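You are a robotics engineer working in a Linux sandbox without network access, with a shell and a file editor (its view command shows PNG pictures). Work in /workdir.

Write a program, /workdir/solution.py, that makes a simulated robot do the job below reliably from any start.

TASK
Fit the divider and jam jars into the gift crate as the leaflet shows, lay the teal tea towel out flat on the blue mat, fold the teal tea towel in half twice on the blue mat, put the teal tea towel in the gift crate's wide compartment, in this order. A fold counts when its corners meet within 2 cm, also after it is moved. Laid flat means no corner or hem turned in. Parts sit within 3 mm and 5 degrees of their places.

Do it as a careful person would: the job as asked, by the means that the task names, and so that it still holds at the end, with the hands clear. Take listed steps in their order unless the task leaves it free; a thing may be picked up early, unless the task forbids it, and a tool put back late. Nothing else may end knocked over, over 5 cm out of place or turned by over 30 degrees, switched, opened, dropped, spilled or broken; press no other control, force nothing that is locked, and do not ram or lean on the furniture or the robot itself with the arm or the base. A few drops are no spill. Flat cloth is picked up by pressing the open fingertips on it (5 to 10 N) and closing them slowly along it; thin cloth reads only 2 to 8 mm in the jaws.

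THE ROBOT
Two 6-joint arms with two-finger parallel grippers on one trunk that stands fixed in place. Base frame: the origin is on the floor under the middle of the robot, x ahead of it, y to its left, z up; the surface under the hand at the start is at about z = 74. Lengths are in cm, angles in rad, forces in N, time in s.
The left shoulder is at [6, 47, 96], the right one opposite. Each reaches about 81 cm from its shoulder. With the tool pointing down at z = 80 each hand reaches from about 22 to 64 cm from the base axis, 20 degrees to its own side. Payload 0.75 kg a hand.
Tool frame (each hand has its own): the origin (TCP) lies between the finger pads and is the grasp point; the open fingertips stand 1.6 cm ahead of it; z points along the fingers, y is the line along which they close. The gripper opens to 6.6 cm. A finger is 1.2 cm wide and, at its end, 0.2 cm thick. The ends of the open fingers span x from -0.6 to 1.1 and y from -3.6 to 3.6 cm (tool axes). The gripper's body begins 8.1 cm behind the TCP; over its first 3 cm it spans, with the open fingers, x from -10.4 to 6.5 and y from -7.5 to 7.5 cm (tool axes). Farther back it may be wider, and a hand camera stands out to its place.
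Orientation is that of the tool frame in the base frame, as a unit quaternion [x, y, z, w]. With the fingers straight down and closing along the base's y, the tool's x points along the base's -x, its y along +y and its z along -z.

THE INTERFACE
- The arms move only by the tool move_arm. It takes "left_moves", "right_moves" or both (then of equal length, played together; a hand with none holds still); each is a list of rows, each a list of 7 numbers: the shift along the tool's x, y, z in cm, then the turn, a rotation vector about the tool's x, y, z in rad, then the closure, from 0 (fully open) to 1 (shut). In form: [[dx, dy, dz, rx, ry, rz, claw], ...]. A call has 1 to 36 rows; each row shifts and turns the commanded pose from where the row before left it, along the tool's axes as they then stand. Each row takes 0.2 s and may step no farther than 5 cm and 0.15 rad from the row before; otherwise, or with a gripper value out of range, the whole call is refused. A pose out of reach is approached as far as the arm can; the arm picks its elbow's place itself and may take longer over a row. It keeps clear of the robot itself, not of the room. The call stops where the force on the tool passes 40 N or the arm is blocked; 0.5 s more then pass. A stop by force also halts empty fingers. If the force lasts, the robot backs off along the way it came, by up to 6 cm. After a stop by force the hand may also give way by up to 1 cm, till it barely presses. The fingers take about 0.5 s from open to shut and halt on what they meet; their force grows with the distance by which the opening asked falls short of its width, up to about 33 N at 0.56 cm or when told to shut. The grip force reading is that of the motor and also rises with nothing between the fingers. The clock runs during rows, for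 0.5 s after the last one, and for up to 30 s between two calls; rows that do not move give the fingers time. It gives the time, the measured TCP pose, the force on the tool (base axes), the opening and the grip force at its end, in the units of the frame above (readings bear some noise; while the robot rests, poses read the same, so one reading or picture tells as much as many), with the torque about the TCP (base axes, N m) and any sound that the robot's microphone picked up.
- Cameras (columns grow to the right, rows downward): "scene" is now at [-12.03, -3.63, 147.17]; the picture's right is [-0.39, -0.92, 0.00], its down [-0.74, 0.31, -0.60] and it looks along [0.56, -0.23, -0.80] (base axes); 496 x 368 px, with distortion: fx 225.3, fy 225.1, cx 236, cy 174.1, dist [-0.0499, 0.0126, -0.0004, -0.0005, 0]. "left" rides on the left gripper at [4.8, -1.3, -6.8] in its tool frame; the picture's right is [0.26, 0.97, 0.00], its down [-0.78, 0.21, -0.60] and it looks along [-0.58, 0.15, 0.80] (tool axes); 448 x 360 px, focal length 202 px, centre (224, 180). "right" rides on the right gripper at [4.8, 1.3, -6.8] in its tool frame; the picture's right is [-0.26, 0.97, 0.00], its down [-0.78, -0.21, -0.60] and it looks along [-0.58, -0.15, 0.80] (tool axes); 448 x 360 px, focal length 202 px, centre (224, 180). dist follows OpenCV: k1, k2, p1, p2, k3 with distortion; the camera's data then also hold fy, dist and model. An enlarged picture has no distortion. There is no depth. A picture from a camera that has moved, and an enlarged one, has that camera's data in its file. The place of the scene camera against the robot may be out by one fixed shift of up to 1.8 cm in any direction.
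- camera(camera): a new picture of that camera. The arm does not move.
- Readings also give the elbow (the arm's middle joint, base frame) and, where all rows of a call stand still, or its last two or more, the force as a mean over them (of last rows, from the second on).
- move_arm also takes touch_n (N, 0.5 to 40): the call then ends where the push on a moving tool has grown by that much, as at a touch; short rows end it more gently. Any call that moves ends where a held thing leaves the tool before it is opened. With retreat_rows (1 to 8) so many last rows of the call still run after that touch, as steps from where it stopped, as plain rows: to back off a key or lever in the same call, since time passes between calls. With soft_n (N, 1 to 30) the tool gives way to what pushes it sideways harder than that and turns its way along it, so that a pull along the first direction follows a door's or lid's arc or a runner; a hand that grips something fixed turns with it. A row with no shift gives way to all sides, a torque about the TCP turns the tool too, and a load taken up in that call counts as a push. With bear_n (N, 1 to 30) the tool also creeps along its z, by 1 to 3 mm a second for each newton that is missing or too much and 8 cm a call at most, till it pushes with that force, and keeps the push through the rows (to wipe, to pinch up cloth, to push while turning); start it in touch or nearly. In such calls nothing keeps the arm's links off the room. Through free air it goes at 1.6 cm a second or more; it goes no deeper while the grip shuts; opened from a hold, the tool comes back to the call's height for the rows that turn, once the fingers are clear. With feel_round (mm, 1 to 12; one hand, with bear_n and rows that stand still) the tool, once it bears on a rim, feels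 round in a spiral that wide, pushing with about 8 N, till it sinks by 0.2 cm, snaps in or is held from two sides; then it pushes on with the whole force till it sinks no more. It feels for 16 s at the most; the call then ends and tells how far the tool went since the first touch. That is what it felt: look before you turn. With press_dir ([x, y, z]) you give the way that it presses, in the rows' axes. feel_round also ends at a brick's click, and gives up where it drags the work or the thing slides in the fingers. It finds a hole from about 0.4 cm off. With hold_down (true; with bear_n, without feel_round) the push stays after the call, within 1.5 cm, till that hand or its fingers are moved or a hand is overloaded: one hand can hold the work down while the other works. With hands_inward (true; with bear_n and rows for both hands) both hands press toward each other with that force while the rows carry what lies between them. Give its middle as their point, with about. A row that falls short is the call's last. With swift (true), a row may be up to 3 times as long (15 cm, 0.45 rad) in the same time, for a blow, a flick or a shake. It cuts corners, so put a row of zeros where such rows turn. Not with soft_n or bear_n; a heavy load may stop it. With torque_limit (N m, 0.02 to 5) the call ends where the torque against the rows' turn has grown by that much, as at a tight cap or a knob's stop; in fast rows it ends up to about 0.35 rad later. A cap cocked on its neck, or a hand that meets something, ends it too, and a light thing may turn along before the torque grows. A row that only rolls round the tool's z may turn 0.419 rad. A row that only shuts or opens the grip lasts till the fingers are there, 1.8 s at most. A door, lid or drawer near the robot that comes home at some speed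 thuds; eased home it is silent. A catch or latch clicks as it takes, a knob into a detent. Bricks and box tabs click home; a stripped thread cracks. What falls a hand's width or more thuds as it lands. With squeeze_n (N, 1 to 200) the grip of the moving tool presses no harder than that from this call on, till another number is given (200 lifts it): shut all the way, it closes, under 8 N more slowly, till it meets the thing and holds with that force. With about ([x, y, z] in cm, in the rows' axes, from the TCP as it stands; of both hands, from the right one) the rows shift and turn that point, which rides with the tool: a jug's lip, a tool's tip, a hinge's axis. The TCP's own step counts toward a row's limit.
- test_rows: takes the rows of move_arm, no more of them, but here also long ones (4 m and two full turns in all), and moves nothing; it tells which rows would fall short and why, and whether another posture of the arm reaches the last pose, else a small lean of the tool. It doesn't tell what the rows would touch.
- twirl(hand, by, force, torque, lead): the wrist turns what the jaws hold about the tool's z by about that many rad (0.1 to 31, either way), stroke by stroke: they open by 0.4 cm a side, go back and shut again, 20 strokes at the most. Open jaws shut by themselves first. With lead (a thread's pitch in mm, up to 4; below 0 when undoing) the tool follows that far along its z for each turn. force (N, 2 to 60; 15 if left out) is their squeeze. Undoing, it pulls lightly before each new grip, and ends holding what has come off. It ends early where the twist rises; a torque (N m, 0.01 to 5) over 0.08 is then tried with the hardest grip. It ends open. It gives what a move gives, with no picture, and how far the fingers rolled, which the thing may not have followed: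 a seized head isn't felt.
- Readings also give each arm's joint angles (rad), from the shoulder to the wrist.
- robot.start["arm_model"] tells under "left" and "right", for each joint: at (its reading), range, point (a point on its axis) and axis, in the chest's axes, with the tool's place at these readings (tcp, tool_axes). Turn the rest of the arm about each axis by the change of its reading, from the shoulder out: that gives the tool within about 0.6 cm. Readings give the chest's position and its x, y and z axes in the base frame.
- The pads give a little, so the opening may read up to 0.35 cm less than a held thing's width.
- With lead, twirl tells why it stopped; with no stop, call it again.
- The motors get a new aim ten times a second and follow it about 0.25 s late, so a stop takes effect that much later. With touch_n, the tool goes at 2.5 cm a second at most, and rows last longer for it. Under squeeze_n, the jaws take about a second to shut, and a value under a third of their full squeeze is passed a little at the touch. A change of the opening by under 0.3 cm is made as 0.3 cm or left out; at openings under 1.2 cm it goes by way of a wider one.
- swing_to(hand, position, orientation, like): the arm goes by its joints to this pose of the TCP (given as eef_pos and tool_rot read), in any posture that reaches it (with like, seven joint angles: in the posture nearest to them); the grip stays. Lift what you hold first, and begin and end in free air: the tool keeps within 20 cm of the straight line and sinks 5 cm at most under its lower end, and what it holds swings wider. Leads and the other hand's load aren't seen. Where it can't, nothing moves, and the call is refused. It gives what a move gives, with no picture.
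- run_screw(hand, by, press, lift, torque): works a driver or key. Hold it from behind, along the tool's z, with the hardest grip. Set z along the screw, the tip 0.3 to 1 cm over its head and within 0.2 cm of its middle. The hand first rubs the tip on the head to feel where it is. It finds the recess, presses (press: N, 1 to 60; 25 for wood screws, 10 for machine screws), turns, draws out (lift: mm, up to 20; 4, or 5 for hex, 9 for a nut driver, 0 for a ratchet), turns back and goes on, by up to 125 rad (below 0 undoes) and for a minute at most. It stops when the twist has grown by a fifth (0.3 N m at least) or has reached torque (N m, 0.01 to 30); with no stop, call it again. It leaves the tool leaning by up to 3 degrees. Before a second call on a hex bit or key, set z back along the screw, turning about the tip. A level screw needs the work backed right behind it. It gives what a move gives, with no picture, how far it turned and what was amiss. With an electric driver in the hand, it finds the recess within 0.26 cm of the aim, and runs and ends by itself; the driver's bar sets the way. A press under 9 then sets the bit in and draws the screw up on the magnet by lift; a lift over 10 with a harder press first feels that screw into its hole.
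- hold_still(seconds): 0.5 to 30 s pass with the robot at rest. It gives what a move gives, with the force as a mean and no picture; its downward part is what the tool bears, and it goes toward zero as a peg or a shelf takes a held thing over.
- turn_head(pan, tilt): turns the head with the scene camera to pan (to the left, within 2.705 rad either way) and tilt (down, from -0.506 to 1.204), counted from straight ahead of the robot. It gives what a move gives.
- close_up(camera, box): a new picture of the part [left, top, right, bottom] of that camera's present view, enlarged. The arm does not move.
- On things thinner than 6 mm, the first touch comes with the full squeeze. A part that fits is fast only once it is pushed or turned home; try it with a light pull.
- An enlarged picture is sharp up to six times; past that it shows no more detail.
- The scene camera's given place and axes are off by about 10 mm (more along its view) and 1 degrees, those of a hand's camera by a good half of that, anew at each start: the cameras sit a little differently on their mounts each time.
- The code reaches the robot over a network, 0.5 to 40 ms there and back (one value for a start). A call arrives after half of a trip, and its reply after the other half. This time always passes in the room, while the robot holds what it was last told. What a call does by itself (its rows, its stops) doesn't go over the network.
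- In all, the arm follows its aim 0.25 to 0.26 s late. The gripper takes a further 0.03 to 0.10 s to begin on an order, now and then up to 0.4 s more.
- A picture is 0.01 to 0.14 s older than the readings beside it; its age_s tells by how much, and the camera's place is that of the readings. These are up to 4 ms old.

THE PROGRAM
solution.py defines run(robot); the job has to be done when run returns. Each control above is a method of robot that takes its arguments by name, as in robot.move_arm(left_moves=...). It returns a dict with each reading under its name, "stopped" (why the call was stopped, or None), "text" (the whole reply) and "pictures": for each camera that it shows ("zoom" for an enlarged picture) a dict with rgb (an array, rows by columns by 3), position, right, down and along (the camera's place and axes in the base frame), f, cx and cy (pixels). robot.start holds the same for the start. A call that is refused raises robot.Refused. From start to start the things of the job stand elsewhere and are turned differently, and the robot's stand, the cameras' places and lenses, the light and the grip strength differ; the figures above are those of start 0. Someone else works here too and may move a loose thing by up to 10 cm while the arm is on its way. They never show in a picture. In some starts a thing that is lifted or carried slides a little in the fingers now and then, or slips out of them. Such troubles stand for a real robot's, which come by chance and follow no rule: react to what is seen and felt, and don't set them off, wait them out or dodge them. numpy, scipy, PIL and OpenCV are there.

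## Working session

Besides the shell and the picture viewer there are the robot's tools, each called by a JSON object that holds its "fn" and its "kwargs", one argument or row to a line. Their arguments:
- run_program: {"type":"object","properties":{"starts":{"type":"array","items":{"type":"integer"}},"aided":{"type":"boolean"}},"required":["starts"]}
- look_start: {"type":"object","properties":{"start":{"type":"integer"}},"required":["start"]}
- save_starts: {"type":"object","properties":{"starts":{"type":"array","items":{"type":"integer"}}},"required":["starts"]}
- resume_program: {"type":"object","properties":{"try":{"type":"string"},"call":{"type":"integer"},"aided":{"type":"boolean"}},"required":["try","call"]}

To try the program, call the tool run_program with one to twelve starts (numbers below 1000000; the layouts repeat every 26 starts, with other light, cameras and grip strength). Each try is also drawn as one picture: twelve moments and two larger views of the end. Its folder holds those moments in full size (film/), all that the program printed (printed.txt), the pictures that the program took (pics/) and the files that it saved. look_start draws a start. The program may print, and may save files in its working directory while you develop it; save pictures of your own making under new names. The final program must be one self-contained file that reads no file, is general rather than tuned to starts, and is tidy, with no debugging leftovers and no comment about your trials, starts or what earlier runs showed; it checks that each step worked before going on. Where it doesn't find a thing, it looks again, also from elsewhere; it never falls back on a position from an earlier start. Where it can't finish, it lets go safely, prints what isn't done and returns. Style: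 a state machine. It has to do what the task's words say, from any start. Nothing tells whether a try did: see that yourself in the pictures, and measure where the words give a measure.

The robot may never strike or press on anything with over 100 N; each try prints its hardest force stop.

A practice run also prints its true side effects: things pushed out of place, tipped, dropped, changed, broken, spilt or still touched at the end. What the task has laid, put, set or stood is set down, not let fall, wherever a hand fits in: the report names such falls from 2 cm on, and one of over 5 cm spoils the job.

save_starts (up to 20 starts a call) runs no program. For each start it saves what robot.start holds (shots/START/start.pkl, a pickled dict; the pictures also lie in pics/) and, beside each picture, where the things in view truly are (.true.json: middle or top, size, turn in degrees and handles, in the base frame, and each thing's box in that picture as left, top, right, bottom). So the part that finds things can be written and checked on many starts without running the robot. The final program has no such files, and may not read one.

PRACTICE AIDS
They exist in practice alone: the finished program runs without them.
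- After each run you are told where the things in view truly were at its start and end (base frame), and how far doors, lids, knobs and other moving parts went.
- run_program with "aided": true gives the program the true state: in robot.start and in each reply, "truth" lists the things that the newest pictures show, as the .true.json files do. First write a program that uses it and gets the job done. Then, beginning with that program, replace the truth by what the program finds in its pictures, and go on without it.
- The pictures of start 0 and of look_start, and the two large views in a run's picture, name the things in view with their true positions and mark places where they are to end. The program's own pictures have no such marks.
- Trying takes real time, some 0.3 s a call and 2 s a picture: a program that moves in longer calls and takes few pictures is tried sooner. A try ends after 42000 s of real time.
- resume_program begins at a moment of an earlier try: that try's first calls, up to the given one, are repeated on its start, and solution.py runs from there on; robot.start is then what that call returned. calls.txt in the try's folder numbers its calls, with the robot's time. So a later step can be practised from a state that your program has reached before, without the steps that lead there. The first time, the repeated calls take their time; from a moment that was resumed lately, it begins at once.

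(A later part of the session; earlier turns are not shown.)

View /workdir/tmp/m_flat.png

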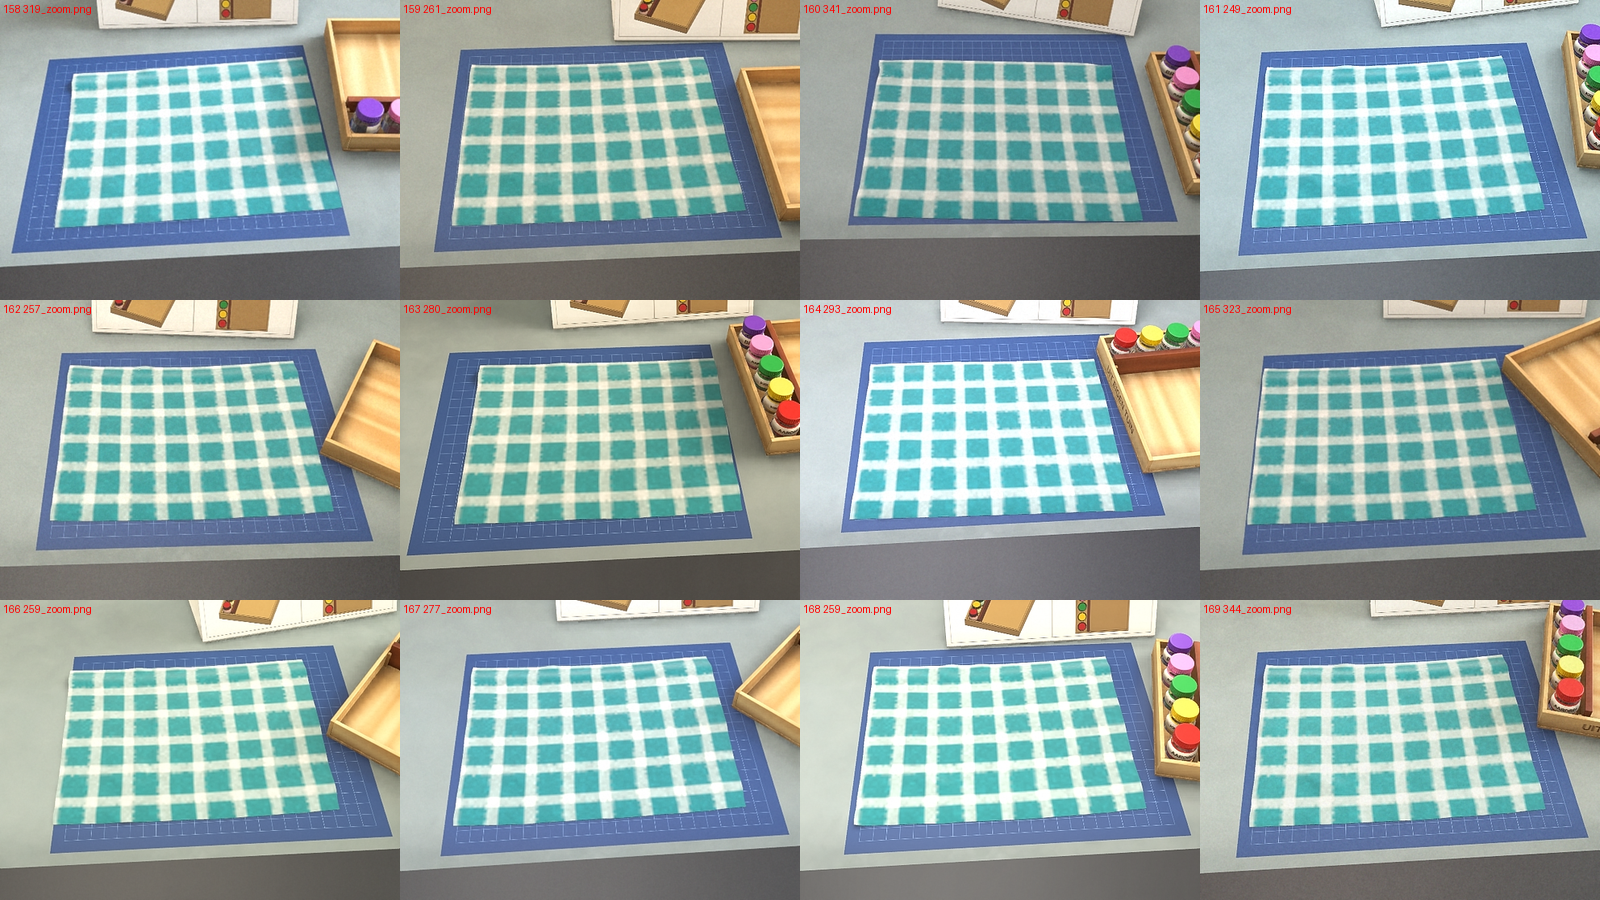

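View /workdir/tmp/m.png

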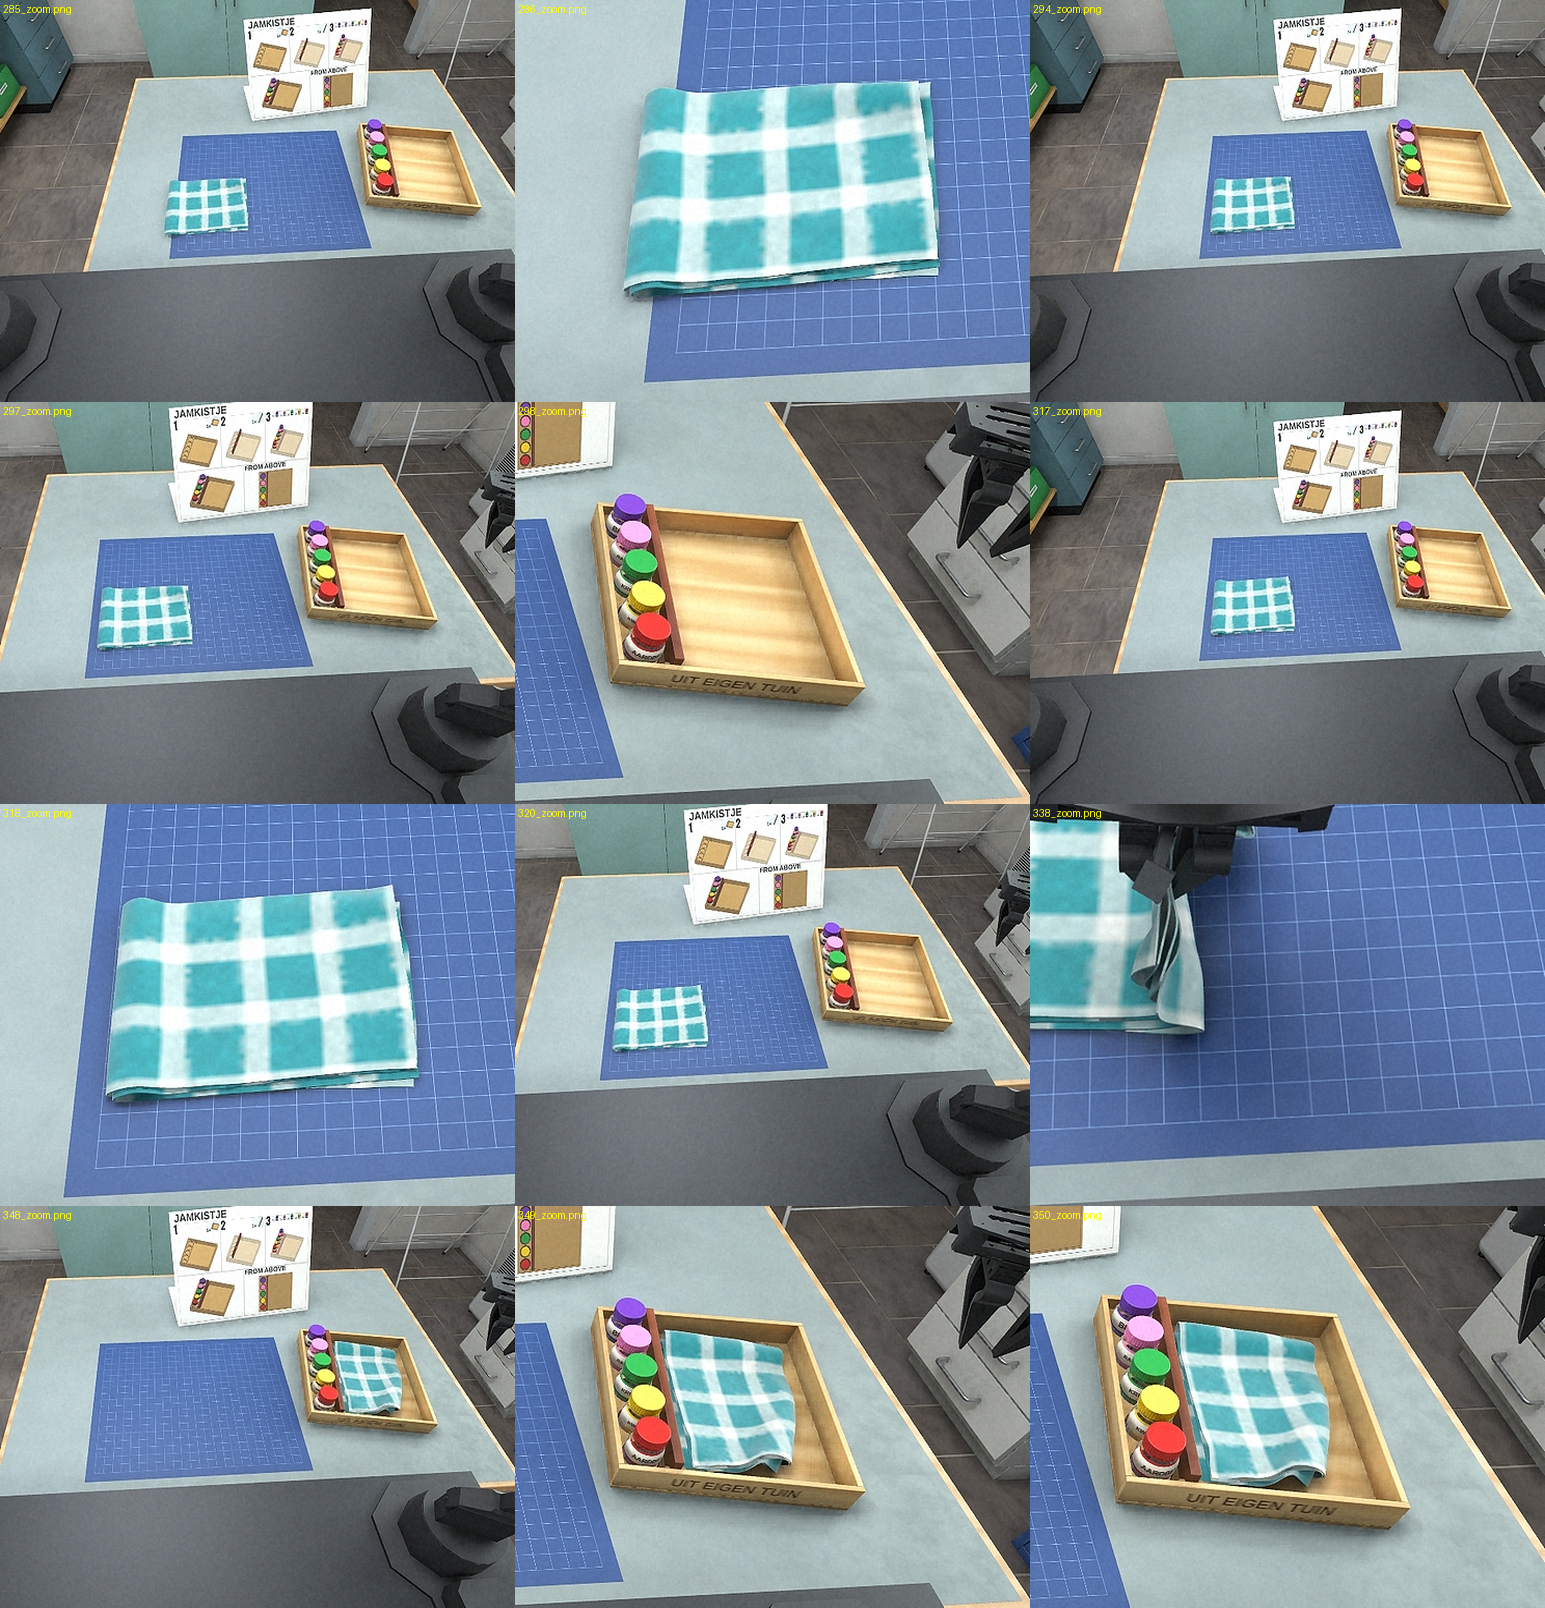

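```bash
cd /workdir; ls -lt dev | head -12; cat dev/mk.sh; ls runs | grep -E '^28[3-8]'; for r in $(ls runs | grep -E '^28[3-8]'); do echo == $r; tail -5 runs/$r/printed.txt | cut -c1-200; done; cat dev/tw.py | head -80; f=$(ls -t dev/*.py | head -1); echo; echo $f
```

```text
total 720
-rw-r--r-- 1 agent agent  1143 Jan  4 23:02 flat.py
-rw-r--r-- 1 agent agent  1987 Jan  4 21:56 fy.py
-rw-r--r-- 1 agent agent  1179 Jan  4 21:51 fl.py
-rw-r--r-- 1 agent agent  1324 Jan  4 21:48 flare.py
-rw-r--r-- 1 agent agent   717 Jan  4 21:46 fm.py
-rw-r--r-- 1 agent agent   315 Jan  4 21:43 hl.py
-rw-r--r-- 1 agent agent    82 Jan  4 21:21 fs.py
-rw-r--r-- 1 agent agent   363 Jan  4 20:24 fb.py
-rw-r--r-- 1 agent agent   754 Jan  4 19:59 fc.py
-rw-r--r-- 1 agent agent   690 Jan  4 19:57 fc2.py
-rw-r--r-- 1 agent agent   498 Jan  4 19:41 ps.py
#!/bin/bash
# mk.sh eN [extra files]
cd /workdir; e=$1; shift; cat src/[0-9]*.py dev/logwrap.py "$@" dev/$e.py > solution.py
283_start142
284_start142
285_start142
286_start142
287_start142
288_start10
288_start135
288_start142
288_start143
288_start50
288_start81
== 283_start142
== 284_start142
                                                                          ~~~~~^^^
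  File "solution.py", line 2549, in _live
    c=globals()[o[1]]; x=c.__new__(c); x.__dict__.update({k:_live(v,g) for k,v in o[2].items()}); return x
      ~~~~~~~~~^^^^^^
KeyError: 'T'
== 285_start142
down   tip [4.9 6.7 1.9] [[11.1, 7.5, 4.6], [11.2, 7.7, 5.5], [10.7, 7.8, 4.9], [10.8, 9.8, 2.8]] gap 3.4 top 79.9
open   tip [5.1 5.8 1.3] [[10.6, 9.6, 4.0], [10.8, 9.9, 3.9], [10.7, 9.8, 3.5], [10.7, 10.3, 1.8]] gap 2.3 top 79.5
2.5 0.8 tip [5.2 8.1 1.5] [[11.6, 11.0, 2.1], [11.8, 11.2, 1.9], [11.6, 11.1, 1.7], [11.8, 10.7, 0.9]] gap 1.2 top 78.5
4 3    tip [5.2 9.9 4.1] [[11.8, 11.1, 1.1], [11.8, 11.4, 0.9], [11.7, 11.3, 0.7], [11.9, 10.7, 0.7]] gap 0.7 top 77.3
4 8    tip [5.2 9.8 9.3] [[11.8, 11.1, 1.1], [11.8, 11.4, 0.9], [11.7, 11.3, 0.7], [11.9, 10.7, 0.7]] gap 0.7 top 77.3
== 286_start142
down   tip [4.9 7.  2.4] [[11.1, 7.9, 5.0], [11.1, 8.2, 5.9], [10.9, 8.4, 5.0], [8.8, 7.2, 1.1]] gap 5.4 top 80.4
0.5
end    tip [5.3 9.8 8.6] [[11.3, 13.3, 1.6], [11.4, 13.5, 1.4], [11.1, 13.3, 0.7], [9.0, 10.1, 0.9]] gap 4.2 top 77.5
== 287_start142
(7, 1.2, -0.1) mid [ 6.1 -1.2  3.3] top [ 0.1 -0.8 -1.1] bot [ 0.1  2.1 -2.2]
(7, 1.2, 0.05) mid [ 6.1 -0.7  3.5] top [ 0.1 -1.  -1. ] bot [-0.1  2.8 -1.8]
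(7, 1.2, 0.2) mid [ 6.1 -0.1  3.6] top [ 0.2 -1.  -1. ] bot [-0.1  2.2 -2. ]
last mid [ 6.1 -1.5  3.3] top [ 0.2 -1.1 -1. ] bot [ 0.2  2.3 -1.5]
end    tip [4.9 9.5 8.7] [[11.1, 11.8, 1.1], [11.2, 13.3, 2.3], [10.6, 13.4, 2.7], [10.6, 13.5, 2.5]] gap 2.3 top 77.1
== 288_start10
B hang -0.6  0.6 -0.2 -1.5 | down -0.6  0.2  1.6 -1.6 | gap 0.7>1.1 top 76.9 skew 3 mid [-0.3 -0.1] [22.6 17. ]
C hang -0.9  0.6  1.2 -2.3 | down -0.9 -0.0  2.9 -2.2 | gap 1.1>1.2 top 77.6 skew 1 mid [ 0.9 -0.4] [22.6 14.1]
D hang -0.7  0.2  0.3 -1.5 | down -1.1 -0.3  1.6 -1.1 | gap 1.2>1.4 top 78.0 skew -2 mid [ 0.6 -0.6] [22.6 13.2]
E hang -0.4  0.0  0.4 -1.1 | down -0.4 -0.5  0.7 -0.6 | gap 1.4>2.0 top 77.9 skew 3 mid [ 1.3 -0.3] [22.7 13.6]
Not done: put the towel in the crate
== 288_start135
B hang -1.0 -0.8 -0.0 -2.0 | down -1.3 -0.9  0.9 -1.4 | gap 1.3>2.2 top 77.7 skew -0 mid [ 0.5 -1.3] [22.5 11.6]
C the towel is out of reach
C the towel is out of reach
D hang -1.4 -1.1  2.6 -2.2 | down -0.7 -1.6  2.3  0.2 | gap 3.8>3.3 top 77.3 skew -8 mid [ 0.4 -2.7] [23.2 13.1]
Not done: put the towel in the crate
== 288_start142
C the towel is out of reach
D the towel is out of reach
D hang -1.1 -1.9  1.2 -2.8 | down -0.2 -2.4  2.2 -1.7 | gap 3.0>4.1 top 78.1 skew 1 mid [ 1.5 -3.8] [21.6 14.5]
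E hang -1.6 -2.1  0.5 -2.7 | down -1.0 -2.6  1.2 -2.2 | gap 4.1>3.6 top 77.4 skew 0 mid [ 2.2 -1.8] [23.9 14.9]
Not done: put the towel in the crate
== 288_start143
C the towel is out of reach
C the towel is out of reach
D hang -0.7  0.5  0.0 -1.9 | down -0.5 -0.2  1.1 -1.2 | gap 1.3>2.5 top 78.2 skew -3 mid [ 0.8 -0.7] [22.7 13.6]
E hang -0.6  0.5  0.1 -1.9 | down -0.6 -0.2  0.7 -1.2 | gap 2.5>3.4 top 78.9 skew 0 mid [ 1.1 -0.7] [22.6 14.1]
Not done: put the towel in the crate
== 288_start50
C hang -0.4 -0.1  0.4 -1.4 | down -0.2 -0.2  1.2 -1.3 | gap 1.0>1.2 top 77.2 skew 1 mid [0.2 0.2] [22.5 14.2]
D hang -0.7 -0.3  1.2 -1.1 | down -0.5 -0.4  1.7 -0.6 | gap 1.2>1.3 top 78.6 skew 6 mid [ 2.5 -0. ] [22.6 14.7]
E hang -0.8 -0.5  0.7 -0.8 | down -0.4 -0.7  1.2 -0.5 | gap 1.3>1.4 top 78.6 skew 5 mid [1.7 0.7] [22.7 14.5]
B hang -0.6 -0.3  0.8 -1.1 | down -0.6 -0.6  1.5 -0.6 | gap 1.4>1.7 top 78.6 skew -2 mid [ 2.5 -0.4] [22.8 14.5]
Not done: put the towel in the crate
== 288_start81
C the towel is out of reach
C the towel is out of reach
D hang -0.3  0.5  0.7 -1.7 | down -0.6 -0.0  1.4 -0.9 | gap 1.1>2.2 top 77.6 skew 2 mid [ 1.  -0.2] [22.4 14. ]
E hang -0.3  0.7  0.2 -1.5 | down -0.5  0.2  0.7 -0.8 | gap 2.2>2.9 top 77.9 skew 2 mid [ 1.1 -0.2] [22.6 13. ]
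Not done: put the towel in the crate
def truth_towel(g):
    t=g.robot.thing('towel'); return t and np.array(t['own_corners'])
def dbg_towel(g,tag,pic=True):
    if not g.robot.start.get('truth'): return
    if pic: g.survey(*(((45,0),(25,35)) if g.right.tip[1]>-30 or g.right.width>1 else (g.crate.p[:2],(20,20))),(TABLE_Z,TABLE_Z+25*(tag in('hang',))))
    t=g.robot.thing('towel')
    if t: dbg('T',g.robot.n,tag,'w',g.left.width,g.right.width,'top',t['top_z'],'open',t['lies_open'],*(['box',t['corners']] if t['lies_open']<.33 else []),t['own_corners'],'gaps',gaps(t['own_corners']))
def gaps(c):
    return [g for g in (round(dist(c[i],c[j]),1) for i,j in((0,1),(2,3),(0,3),(1,2),(0,2),(1,3))) if g<15]
def dbg_cloth(g):
    C=g.cloth; P,size=C.rectangle()
    dbg('  rect',P.p[:2],round(P.yaw,2),size,'flaw %.2f'%C.flaw(P,size),keep=(C.top.astype(np.uint8),C.points[0,0],C.outline,truth_towel(g)))
def see2(g,tag):
    g.survey_towel(); dbg_towel(g,tag,False); snap(g,'see%d'%g.robot.n); dbg_cloth(g)
def boot(robot,cls):
    r=_Log(robot); g=cls(r); g.park(opening=6.6); g.aim_head(-0.05)
    for a in g.arms: g.calibrate(a); g.park(a)
    g.recentre(); g.survey_crate(); return g
def see(g,tag):
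    C=g.survey_towel(); dbg_towel(g,tag,False); snap(g,'see%d'%g.robot.n); oc=truth_towel(g)
    P,size=C.rectangle(); Q,_=C.rectangle(TOWEL)
    dbg('  rect',P.p[:2],round(P.yaw,2),size,'flaw %.2f %.2f'%(C.flaw(P,size),C.flaw(Q,TOWEL)),keep=(C.top.astype(np.uint8),C.points[0,0],C.outline,oc)); dbg('  view',keep=(_last[0],g.mat,C.points[[0,-1],[0,-1]],oc))
    name=lambda c:'' if oc is None else '%d/%.1f'%(np.argmin(np.linalg.norm(oc[:,:2]-c.p,axis=1)),np.linalg.norm(oc[:,:2]-c.p,axis=1).min())
    pairs=g.corner_pairs()
    dbg('  pairs',[('%.2f'%s,name(a),name(b)) for s,a,b in pairs[:3]])
    return pairs
def dbg_hand(g,arm,tag=''):
    if not g.robot.start.get('truth'): return
    v=g.survey(arm.tip[:2],(8,8),(TABLE_Z,arm.tip[2]+2)).rgb.astype(np.uint8)
    h=g.robot.close_up(camera=arm.side,box=[104,50,344,242])['pictures']['zoom']['rgb']
    dbg('  hand',tag,keep=(cv2.resize(v,(330,245)),cv2.resize(h,(305,245))))
def _plain(o):
    if isinstance(o,np.ndarray) or o is None or isinstance(o,(str,int,float,bool,np.generic)): return o
    if isinstance(o,(list,tuple)): return type(o)(map(_plain,o))
    if isinstance(o,dict): return {k:_plain(v) for k,v in o.items() if k!='pictures'}
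    return ('@obj',type(o).__name__,{k:('@arm',v.side) if k=='arm' else _plain(v) for k,v in o.__dict__.items() if k not in('robot','arms')})
def _live(o,g=None):
    if isinstance(o,tuple) and o and isinstance(o[0],str) and o[0]=='@arm': return getattr(g,o[1])
    if isinstance(o,tuple) and o and isinstance(o[0],str) and o[0]=='@obj':
        c=globals()[o[1]]; x=c.__new__(c); x.__dict__.update({k:_live(v,g) for k,v in o[2].items()}); return x
    if isinstance(o,(list,tuple)): return type(o)(_live(v,g) for v in o)
    if isinstance(o,dict): return {k:_live(v,g) for k,v in o.items()}
    return o
def snap(g,tag,*extra):
    c,g.cloth=g.cloth,None; _pk.dump((_plain(g),_plain(extra)),open(f'snap_{tag}.pkl','wb')); g.cloth=c; dbg('SNAP',tag,'call',g.robot.n)
def restore(robot,run,tag,cls):
    s,extra=_pk.load(open(f'/workdir/runs/{run}/snap_{tag}.pkl','rb')); g=_live(s); g.__class__=cls; g.robot=_Log(robot); g.arms=(g.left,g.right)
    [a.__dict__.setdefault('adrift',False) for a in g.arms]; g.robot.start=dict(g.robot.start,truth=g.robot.start.get('truth') or [1]); return (g,*_live(extra,g))
def variant():
    p='/workdir/tmp/variant'; n=int(open(p).read()); open(p,'w').write(str(n+1)); dbg('VARIANT',n); return n

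_last=[None]; _sv=Rig.survey
def _survey(s,*a,**k):
    v=_sv(s,*a,**k); _last[0]=v; return v
Rig.survey=_survey

def dbg_crate(g):
    v=g.survey(g.crate.p[:2],(18,18),(TABLE_Z,TABLE_Z+7)); dbg_towel(g,'stowed',False)
    R=g.right; c=g.crate([WIDE_X,0,0]); g.go(R,R.reach(at(c[:2]-[8,0],TABLE_Z+22),0,(-.3,0)),opening=6.6); h=g.look(R)
    dbg('  hand','crate',keep=(cv2.resize(v.rgb.astype(np.uint8),(330,245)),cv2.resize(h.rgb.astype(np.uint8),(305,245)))); dbg('  crateviews',keep=(v,h,g.crate))
    t=g.robot.thing('towel')
    if t: dbg('T local',g.crate.inv()(np.array(t['own_corners']+t['corners'])).round(1).tolist())
def last(robot,cls):
    q=open('/workdir/tmp/run').read().split('\n'); run,tag=q[0].split()[:2]
    if len(q)>1 and q[1].strip(): open('/workdir/tmp/run','w').write('\n'.join(q[1:]))
    dbg('FROM',run,tag); return restore(robot,run,tag,cls)
def dbg_state(g,state):
    dbg('STATE',state,g.robot.n); snap(g,'%d'%g.robot.n,state)
_st=Folder.survey_towel
def _survey_towel(g,*a,**k):
    C=_st(g,*a,**k); dbg_towel(g,'see',False); dbg_cloth(g); dbg('  edges',*[np.round(e,1) for e in C.edges()]); dbg('  view',keep=(_last[0],g.mat,C.points[[0,-1],[0,-1]],truth_towel(g))); return C
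Folder.survey_towel=_survey_towel
NAMES=dict(red='strawberry',yellow='quince',green='gooseberry',pink='rhubarb',purple='blackberry')
def dbg_jar(g,colour,near,lid,views):
    t=g.robot.thing(NAMES[colour]) if g.robot.start.get('truth') else None
    dbg('JAR',colour,len(views),'near',g.crate.inv()(near).round(1),lid and (g.crate.inv()(lid.p).round(1),round(np.degrees(lid.tilt))),'true',t and (g.crate.inv()(t['centre']).round(1),t['tilt'],lid and (lid([0,0,-3.4])-t['centre']).round(1)),keep=(near,g.crate,t,*views))
def dbg_div(g,D,views):
    t=g.robot.thing('divider') if g.robot.start.get('truth') else None; L=D and g.crate.inv()@D
    dbg('DIV',g.robot.n,D and (L([0,0,-2.4]).round(1),round(np.degrees(np.arctan2(L.R[0,2],L.R[2,2]))),L.R[[0,2],1].round(2),round(locate_toppled_divider.dbg[1])),'true',t and (g.crate.inv()(t['centre']).round(1),t['tilt']),keep=(g.crate,t,*views))
_seat=Packer.seat

dev/flat.py
```

```bash
cd /workdir && r=$(ls runs | grep -E '^288' | head -1); awk '/^def run\(robot\)/{c++} c>=1' runs/$r/solution.py | tail -70; for a in 283 284 285 286 287; do b=$((a+1)); echo "--- $a -> $b"; diff $(ls -d runs/${a}_* | head -1)/solution.py $(ls -d runs/${b}_* | head -1)/solution.py | cut -c1-220 | head -30; done
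```

```text
    [a.__dict__.setdefault('adrift',False) for a in g.arms]; g.robot.start=dict(g.robot.start,truth=g.robot.start.get('truth') or [1]); return (g,*_live(extra,g))
def variant():
    p='/workdir/tmp/variant'; n=int(open(p).read()); open(p,'w').write(str(n+1)); dbg('VARIANT',n); return n

_last=[None]; _sv=Rig.survey
def _survey(s,*a,**k):
    v=_sv(s,*a,**k); _last[0]=v; return v
Rig.survey=_survey

def dbg_crate(g):
    v=g.survey(g.crate.p[:2],(18,18),(TABLE_Z,TABLE_Z+7)); dbg_towel(g,'stowed',False)
    R=g.right; c=g.crate([WIDE_X,0,0]); g.go(R,R.reach(at(c[:2]-[8,0],TABLE_Z+22),0,(-.3,0)),opening=6.6); h=g.look(R)
    dbg('  hand','crate',keep=(cv2.resize(v.rgb.astype(np.uint8),(330,245)),cv2.resize(h.rgb.astype(np.uint8),(305,245)))); dbg('  crateviews',keep=(v,h,g.crate))
    t=g.robot.thing('towel')
    if t: dbg('T local',g.crate.inv()(np.array(t['own_corners']+t['corners'])).round(1).tolist())
def last(robot,cls):
    q=open('/workdir/tmp/run').read().split('\n'); run,tag=q[0].split()[:2]
    if len(q)>1 and q[1].strip(): open('/workdir/tmp/run','w').write('\n'.join(q[1:]))
    dbg('FROM',run,tag); return restore(robot,run,tag,cls)
def dbg_state(g,state):
    dbg('STATE',state,g.robot.n); snap(g,'%d'%g.robot.n,state)
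_st=Folder.survey_towel
def _survey_towel(g,*a,**k):
    C=_st(g,*a,**k); dbg_towel(g,'see',False); dbg_cloth(g); dbg('  edges',*[np.round(e,1) for e in C.edges()]); dbg('  view',keep=(_last[0],g.mat,C.points[[0,-1],[0,-1]],truth_towel(g))); return C
Folder.survey_towel=_survey_towel
NAMES=dict(red='strawberry',yellow='quince',green='gooseberry',pink='rhubarb',purple='blackberry')
def dbg_jar(g,colour,near,lid,views):
    t=g.robot.thing(NAMES[colour]) if g.robot.start.get('truth') else None
    dbg('JAR',colour,len(views),'near',g.crate.inv()(near).round(1),lid and (g.crate.inv()(lid.p).round(1),round(np.degrees(lid.tilt))),'true',t and (g.crate.inv()(t['centre']).round(1),t['tilt'],lid and (lid([0,0,-3.4])-t['centre']).round(1)),keep=(near,g.crate,t,*views))
def dbg_div(g,D,views):
    t=g.robot.thing('divider') if g.robot.start.get('truth') else None; L=D and g.crate.inv()@D
    dbg('DIV',g.robot.n,D and (L([0,0,-2.4]).round(1),round(np.degrees(np.arctan2(L.R[0,2],L.R[2,2]))),L.R[[0,2],1].round(2),round(locate_toppled_divider.dbg[1])),'true',t and (g.crate.inv()(t['centre']).round(1),t['tilt']),keep=(g.crate,t,*views))
_seat=Packer.seat
def _seat2(g,*a):
    h=_seat(g,*a)
    if g.right.width<2 and g.robot.start.get('truth') and not getattr(g,'divider_fitted',0):
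        t,c=g.robot.thing('divider'),g.robot.thing('gift crate')
        if t and c: dbg('  true div',level_pose(c['centre'][:2],np.radians(c['yaw'])).inv()(t['centre']).round(2),t['tilt'],'reckoned',g.carried([0,0,-2.4]).round(2))
    return h
Packer.seat=_seat2
VS=dict(B=(4.5,0,.2),C=(6,-.15,.1),D=(4.5,-.1,.1),E=(3.5,-.05,.2))
class T(Job):
    def leaflet(s):
        s.survey_crate(); return s.due(2,'check_towel')
    def oc(s):
        s.robot.camera(camera='right'); return np.array(s.robot.thing('towel')['own_corners'])
    def cycle(s,name):
        global CARRY_INSET
        CARRY_INSET,t0,t1=VS[name]
        arm,way=s.right,s.lying()[1]; near,far=s.cloth.quad(way)[1]; c0=truth_towel(s); y0=heading(way)
        gap=lambda c:max(dist(a,b) for a in c for b in c)
        if not hasattr(s,'o'): s.o=np.argsort(-c0[:,2])
        def fl():
            c=s.oc()[s.o]; m=c[1:3].mean(0); return ' '.join('%4.1f'%v for k in(0,3) for v in (-(c[k]-m)[1],(c[k]-m)[2]))
        s.take_hems(arm,s.left,near,far,-way,.355)
        lift=[s.tool(arm,arm.tip[:2]-back*way,height,heading(across(way)),-t0*way*(height>4)) for back,height in ((0.5,3.5),(4,5.5),(6,12),(10,22),(10,30))]
        s.lift_end(arm,lift[:2],near,way); w=RIGHTWARD; x=40-(dist(near,far)/2-CARRY_INSET-.7); o=np.array([x,s.mat[1]+4])
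        hang,*lay=[s.tool(arm,o+y*w,h,heading(across(w)),-(t0+k*(t1-t0))*w) for y,h,k in ((-14,30,0),(-14,23,0),(-11,19,0),(-9,17,0),(-2,9.5,.5*(t0==0)),(5,3,1 if t0==0 else .3),(7,1.2,1))]
        s.draw({arm:[*lift[2:],hang]},1.5); s.settle(); a=fl(); s.draw({arm:lay},1.2); b=fl(); s.slip_off([arm],w)
        s.survey_towel(); c=truth_towel(s); t=s.robot.thing('towel'); m,way,size=s.lying()
        print(name,'hang',a,'| down',b,'| gap %.1f>%.1f'%(gap(c0),gap(c)),'top',t['top_z'],'skew %.0f'%np.degrees(wrap(heading(way)+np.pi/2)),'mid',(m-[40,o[1]]).round(1),size.round(1))
    def put_away(s):
        k=int(abs(s.robot.start['left_eef_pos'][0])*100)%4; names=list('BCDE'); 
        for name in names[k:]+names[:k]:
            for _ in range(2):
                try: s.cycle(name); break
                except Retry as e:
                    print(name,e); s.let_go_safely(); s.survey_towel()
def run(robot):
    T(_Log(robot)).work()
--- 283 -> 284
2597,2598c2597,2602
< class T(Job):
<     until='place_divider'
---
> def loc(g,tag):
>     R=g.right; v=g.survey(g.crate([WIDE_X,g.side*8,0])[:2],(10,10),(TABLE_Z,TABLE_Z+6)); t=g.robot.thing('towel'); c=g.robot.thing('gift crate')
>     h=g.robot.close_up(camera='right',box=[64,30,384,286])['pictures']['zoom']['rgb']
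>     dbg('  hand',tag,keep=(cv2.resize(v.rgb.astype(np.uint8),(330,245)),cv2.resize(h,(305,245))))
>     C=level_pose(c['centre'][:2],np.radians(c['yaw'])); L=C.inv()(np.array(t['own_corners']))*[1,g.side,1]
>     print('%-6s'%tag,'tip',(g.crate.inv()(R.tip)*[1,g.side,1]).round(1),L.round(1).tolist(),'gap %.1f'%max(dist(a,b) for a in L for b in L),'top',t['top_z'])
2600c2604,2611
<     T(_Log(robot)).work()
---
>     g,_=restore(robot,'283_start142','50',Job); g.note(robot.start); R=g.right; R.claw=1.0; R.goal=R.pose
>     g.crate=g.crate.shifted([0.1,0.1,0]); g.lids={}; g.jump(R,R.pose); g.settle()
>     p=g.crate.inv()(R.tip); g.side=-np.sign(p[1]); way=g.side*g.crate.R[:2,1]
>     facing=np.sign(along(R.yaw)@g.crate.R[:2,0])
>     def pose(y,h,trail): return g.tool(R,g.crate([p[0],g.side*y,0]),CRATE_FLOOR+h,heading(facing*g.crate.R[:2,0]),-trail*way)
>     loc(g,'hang')
>     V=variant()
>     exec(open('/workdir/tmp/var.py').read(),globals(),locals())
--- 284 -> 285
2596a2597
> T=Job
--- 285 -> 286
2597,2603c2597
< T=Job
< def loc(g,tag):
<     R=g.right; v=g.survey(g.crate([WIDE_X,g.side*8,0])[:2],(10,10),(TABLE_Z,TABLE_Z+6)); t=g.robot.thing('towel'); c=g.robot.thing('gift crate')
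<     h=g.robot.close_up(camera='right',box=[64,30,384,286])['pictures']['zoom']['rgb']
<     dbg('  hand',tag,keep=(cv2.resize(v.rgb.astype(np.uint8),(330,245)),cv2.resize(h,(305,245))))
<     C=level_pose(c['centre'][:2],np.radians(c['yaw'])); L=C.inv()(np.array(t['own_corners']))*[1,g.side,1]
<     print('%-6s'%tag,'tip',(g.crate.inv()(R.tip)*[1,g.side,1]).round(1),L.round(1).tolist(),'gap %.1f'%max(dist(a,b) for a in L for b in L),'top',t['top_z'])
---
> exec(open('/workdir/dev/fl.py').read().split('def run')[0])
2606,2607c2600,2601
<     g.crate=g.crate.shifted([0.1,0.1,0]); g.lids={}; g.jump(R,R.pose); g.settle()
<     p=g.crate.inv()(R.tip); g.side=-np.sign(p[1]); way=g.side*g.crate.R[:2,1]
---
>     g.crate=g.crate.shifted([0.1,0.1,0]); g.lids={}
>     p=g.crate.inv()(R.tip); g.side=np.sign(p[1]); way=g.side*g.crate.R[:2,1]
2610c2604,2605
<     loc(g,'hang')
---
>     R.way=np.sign(R.inverse(pose(7,1.2,.2))-R.inverse(pose(6.5,1.65,.2))); R.command=R.commands([R.pose])[0]
>     loc(g,'down'); print(R.width)
2612c2607
<     exec(open('/workdir/tmp/var.py').read(),globals(),locals())
---
>     exec(open('/workdir/tmp/var.py').read(),dict(globals(),**locals()))
--- 286 -> 287
2597c2597,2603
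< exec(open('/workdir/dev/fl.py').read().split('def run')[0])
---
> T=Job
> def loc(g,tag):
>     R=g.right; v=g.survey(g.crate([WIDE_X,g.side*8,0])[:2],(10,10),(TABLE_Z,TABLE_Z+6)); t=g.robot.thing('towel'); c=g.robot.thing('gift crate')
>     h=g.robot.close_up(camera='right',box=[64,30,384,286])['pictures']['zoom']['rgb']
>     dbg('  hand',tag,keep=(cv2.resize(v.rgb.astype(np.uint8),(330,245)),cv2.resize(h,(305,245))))
>     C=level_pose(c['centre'][:2],np.radians(c['yaw'])); L=C.inv()(np.array(t['own_corners']))*[1,g.side,1]
>     print('%-6s'%tag,'tip',(g.crate.inv()(R.tip)*[1,g.side,1]).round(1),L.round(1).tolist(),'gap %.1f'%max(dist(a,b) for a in L for b in L),'top',t['top_z'])
2600,2601c2606,2607
<     g.crate=g.crate.shifted([0.1,0.1,0]); g.lids={}
<     p=g.crate.inv()(R.tip); g.side=np.sign(p[1]); way=g.side*g.crate.R[:2,1]
---
>     g.crate=g.crate.shifted([0.1,0.1,0]); g.lids={}; g.jump(R,R.pose); g.settle()
>     p=g.crate.inv()(R.tip); g.side=-np.sign(p[1]); way=g.side*g.crate.R[:2,1]
2604,2605c2610
<     R.way=np.sign(R.inverse(pose(7,1.2,.2))-R.inverse(pose(6.5,1.65,.2))); R.command=R.commands([R.pose])[0]
<     loc(g,'down'); print(R.width)
---
>     loc(g,'hang')
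--- 287 -> 288
1741c1741,1742
< INSET, OVERHANG, WIPE_LAG = 6.0, 2.4, 1.0
---
> FOLD_INSET, CARRY_INSET = 6.0, 6.0
> OVERHANG, WIPE_LAG = 2.4, 1.0
1955c1956
<         nearward, aside = unit(near - far), dist(near, far) - INSET
---
>         nearward, aside = unit(near - far), dist(near, far) - CARRY_INSET
2216c2217
<         self.take_overhang(near + INSET, edge, corner[1] + size[0] - edge)
---
>         self.take_overhang(near + FOLD_INSET, edge, corner[1] + size[0] - edge)
2268c2269
<         (hang, *lay), onward = self.stow_plan(dist(near, far) / 2 - INSET - 0.7)
---
>         (hang, *lay), onward = self.stow_plan(dist(near, far) / 2 - CARRY_INSET - 0.7)
2512a2514
>     return
2536c2538,2539
< def dbg_hand(g,arm,tag=''):
---
> def dbg_hand(g,arm,tag=""):
>     return
2597,2603c2600,2627
< T=Job
< def loc(g,tag):
<     R=g.right; v=g.survey(g.crate([WIDE_X,g.side*8,0])[:2],(10,10),(TABLE_Z,TABLE_Z+6)); t=g.robot.thing('towel'); c=g.robot.thing('gift crate')
<     h=g.robot.close_up(camera='right',box=[64,30,384,286])['pictures']['zoom']['rgb']
<     dbg('  hand',tag,keep=(cv2.resize(v.rgb.astype(np.uint8),(330,245)),cv2.resize(h,(305,245))))
```

```bash
cd /workdir && ls runs/290_start160/pics | grep png | tail -32 | tr '\n' ' '; echo; ls runs/290_start164/pics | grep png | tail -18 | tr '\n' ' '; echo; tail -112 runs/290_start160/calls.txt | awk '{printf "%s:%s:%s ", $1,$2,$4}'; echo; head -3 runs/286_start142/calls.txt; cat tmp/var.py
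```

```text
357_zoom.png 358_zoom.png 361_zoom.png 366_zoom.png 372_zoom.png 377_zoom.png 378_zoom.png 380_zoom.png 386_zoom.png 387_zoom.png 389_zoom.png 390_zoom.png 392_zoom.png 408_zoom.png 409_zoom.png 411_zoom.png 412_zoom.png 414_zoom.png 430_zoom.png 431_zoom.png 433_zoom.png 434_zoom.png 437_zoom.png 453_zoom.png 454_zoom.png 456_zoom.png 457_zoom.png 459_zoom.png 474_zoom.png 484_zoom.png 485_zoom.png 486_zoom.png 
323_zoom.png 328_zoom.png 329_zoom.png 332_zoom.png 337_zoom.png 338_zoom.png 340_zoom.png 341_zoom.png 343_zoom.png 360_zoom.png 361_zoom.png 363_zoom.png 364_zoom.png 366_zoom.png 381_zoom.png 391_zoom.png 392_zoom.png 393_zoom.png 
325:537.5:move_arm 326:541.0:move_arm 327:547.6:move_arm 328:547.6:close_up 329:549.8:move_arm 330:551.3:move_arm 331:554.1:move_arm 332:559.2:move_arm 333:559.3:close_up 334:559.4:close_up 335:564.0:move_arm 336:564.1:close_up 337:565.2:move_arm 338:571.2:move_arm 339:572.0:swing_to 340:577.0:move_arm 341:577.0:close_up 342:577.1:close_up 343:578.1:move_arm 344:578.2:close_up 345:578.2:close_up 346:582.9:move_arm 347:582.9:close_up 348:584.0:move_arm 349:587.7:move_arm 350:588.5:swing_to 351:592.9:move_arm 352:597.2:move_arm 353:598.6:move_arm 354:600.7:move_arm 355:605.1:move_arm 356:607.0:move_arm 357:611.4:move_arm 358:614.8:move_arm 359:615.5:swing_to 360:620.9:move_arm 361:626.0:move_arm 362:626.1:close_up 363:626.2:close_up 364:627.2:move_arm 365:627.2:close_up 366:627.3:close_up 367:632.0:move_arm 368:632.0:close_up 369:633.0:move_arm 370:636.7:move_arm 371:637.5:swing_to 372:641.9:move_arm 373:646.2:move_arm 374:647.5:move_arm 375:649.7:move_arm 376:654.0:move_arm 377:656.0:move_arm 378:660.4:move_arm 379:663.7:move_arm 380:664.5:swing_to 381:669.8:move_arm 382:675.0:move_arm 383:675.0:close_up 384:675.2:close_up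 385:676.2:move_arm 386:676.2:close_up 387:676.2:close_up 388:681.0:move_arm 389:681.0:close_up 390:682.0:move_arm 391:685.7:move_arm 392:686.5:swing_to 393:691.4:move_arm 394:695.7:move_arm 395:696.9:move_arm 396:699.0:move_arm 397:703.4:move_arm 398:705.3:move_arm 399:709.7:move_arm 400:713.0:move_arm 401:713.8:swing_to 402:719.1:move_arm 403:724.3:move_arm 404:724.3:close_up 405:724.5:close_up 406:725.5:move_arm 407:725.5:close_up 408:725.5:close_up 409:730.2:move_arm 410:730.2:close_up 411:731.2:move_arm 412:734.9:move_arm 413:735.7:swing_to 414:740.6:move_arm 415:745.0:move_arm 416:746.2:move_arm 417:748.3:move_arm 418:752.7:move_arm 419:754.6:move_arm 420:758.0:move_arm 421:758.7:swing_to 422:764.1:move_arm 423:768.2:move_arm 424:768.3:close_up 425:776.0:move_arm 426:781.6:move_arm 427:783.6:hold_still 428:791.2:move_arm 429:792.7:move_arm 430:795.5:move_arm 431:798.6:move_arm 432:799.6:move_arm 433:799.6:close_up 434:799.6:close_up 435:800.0:close_up 436:801.0:move_arm 
1 4.5 s move_arm
2 5.7 s turn_head
3 5.8 s camera
def fl(tag):
    g.robot.camera(camera='right'); t=g.robot.thing('towel'); L=g.crate.inv()(np.array(t['own_corners']))*[1,g.side,1]; m=L[1:3].mean(0)
    print(tag,'mid',(m-g.crate.inv()(R.tip)*[1,g.side,1]).round(1),'top',(L[0]-m).round(1),'bot',(L[3]-m).round(1))
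for y,h in ((-14,23),(-9,17),(-2,9.5),(3,5),(7,1.2)):
    for tr in (-.25,-.1,.05,.2):
        g.draw({R:[pose(y,h,tr)]},1.2); fl((y,h,tr))
    g.draw({R:[pose(y,h,-.25)]},1.2)
fl('last'); g.slip_off([R],way); loc(g,'end')
```

```bash
cd /workdir && python3 - <<'E'
from PIL import Image,ImageDraw
L=[(160,387),(160,409),(160,431),(160,454),(160,474),(164,338),(164,361),(164,381),(161,295)]
W,H=480,375
S=Image.new('RGB',(3*W,3*H))
for i,(s,n) in enumerate(L):
    im=Image.open(f'runs/290_start{s}/pics/{n}_zoom.png').convert('RGB').resize((W,H),Image.LANCZOS); ImageDraw.Draw(im).text((3,3),f'{s} {n}',fill=(255,255,0)); S.paste(im,(i%3*W,i//3*H))
S.save('tmp/m.png')
E
```

```text
(no output)
```

View /workdir/tmp/m.png

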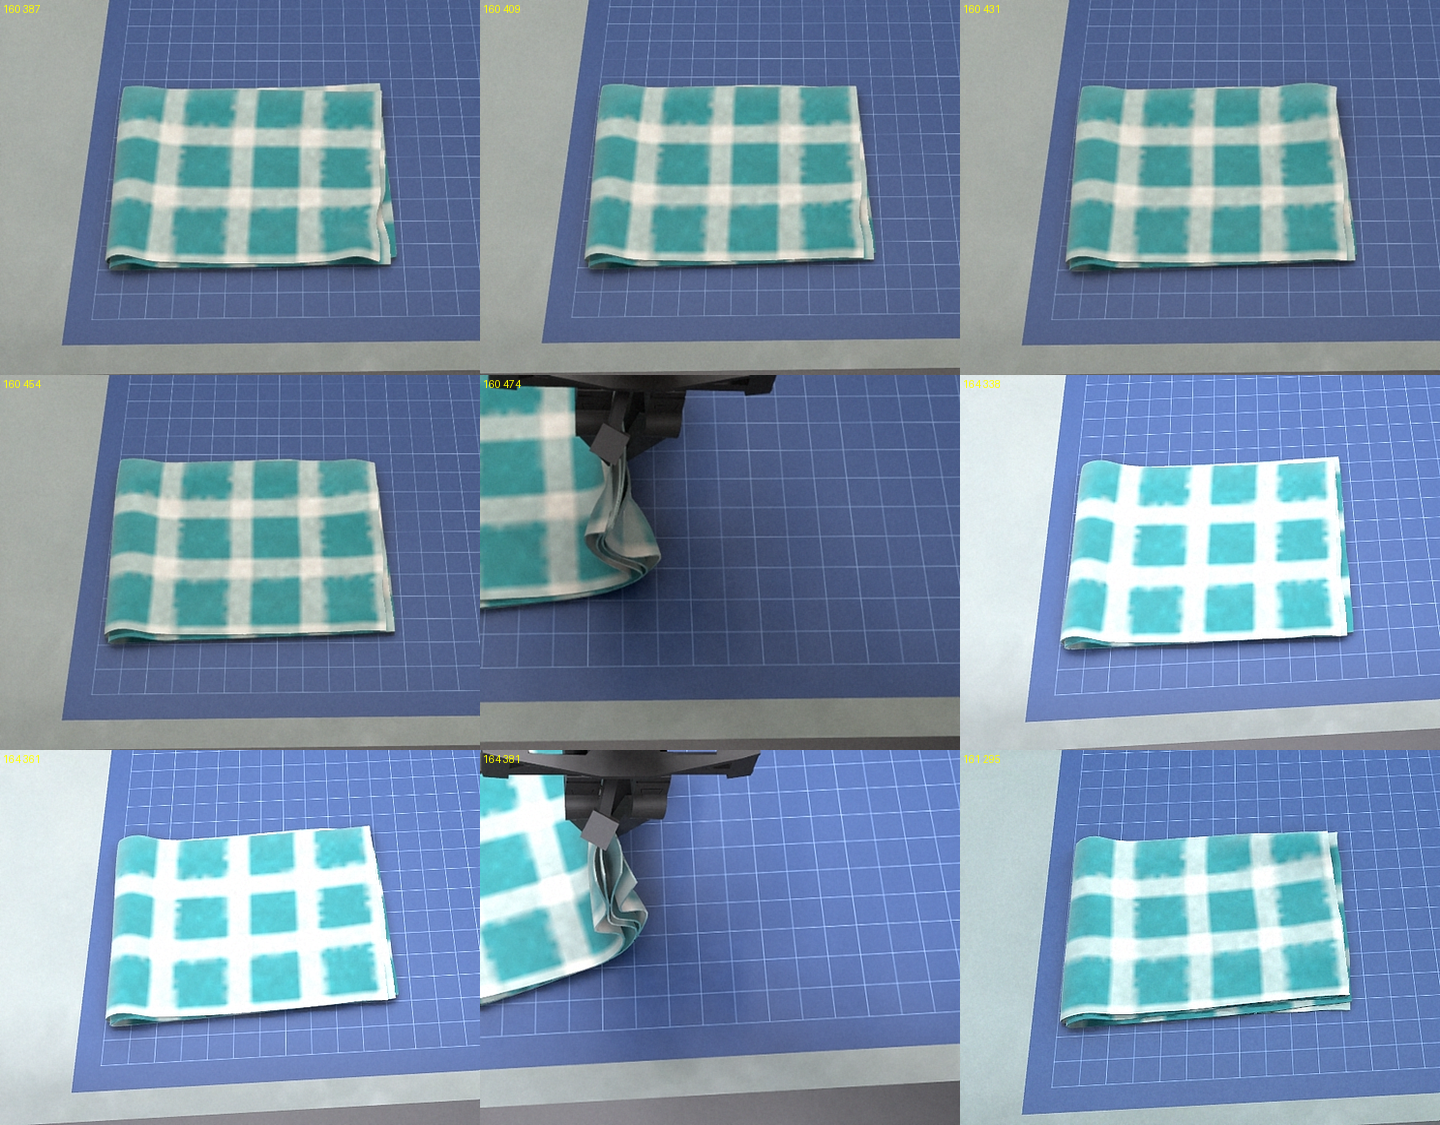

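```bash
cd /workdir && cat > dev/lf.py <<'E'
import glob,sys
from PIL import Image,ImageDraw
runs=[r for b in sys.argv[1:] for r in sorted(glob.glob(f'/workdir/runs/{b}_*'))]
W,H=200,250
S=Image.new('RGB',(9*W,((len(runs)+8)//9)*H))
for i,r in enumerate(runs):
    z=sorted(glob.glob(r+'/pics/*_zoom.png')); n=[int(f.split('/')[-1][:3]) for f in z]
    k=max(j for j in range(len(n)-1) if n[j+1]-n[j]>=9)
    im=Image.open(z[k]).convert('RGB'); w,h=im.size
    im=im.crop((int(.05*w),0,int(.55*w),int(.8*h))).resize((W,H),Image.LANCZOS); ImageDraw.Draw(im).text((3,H-12),r.split('start')[1]+' %d'%n[k],fill=(255,255,0)); S.paste(im,(i%9*W,i//9*H))
S.save('/workdir/tmp/m.png')
E
python3 dev/lf.py 282 289 290
```

```text
(no output)
```

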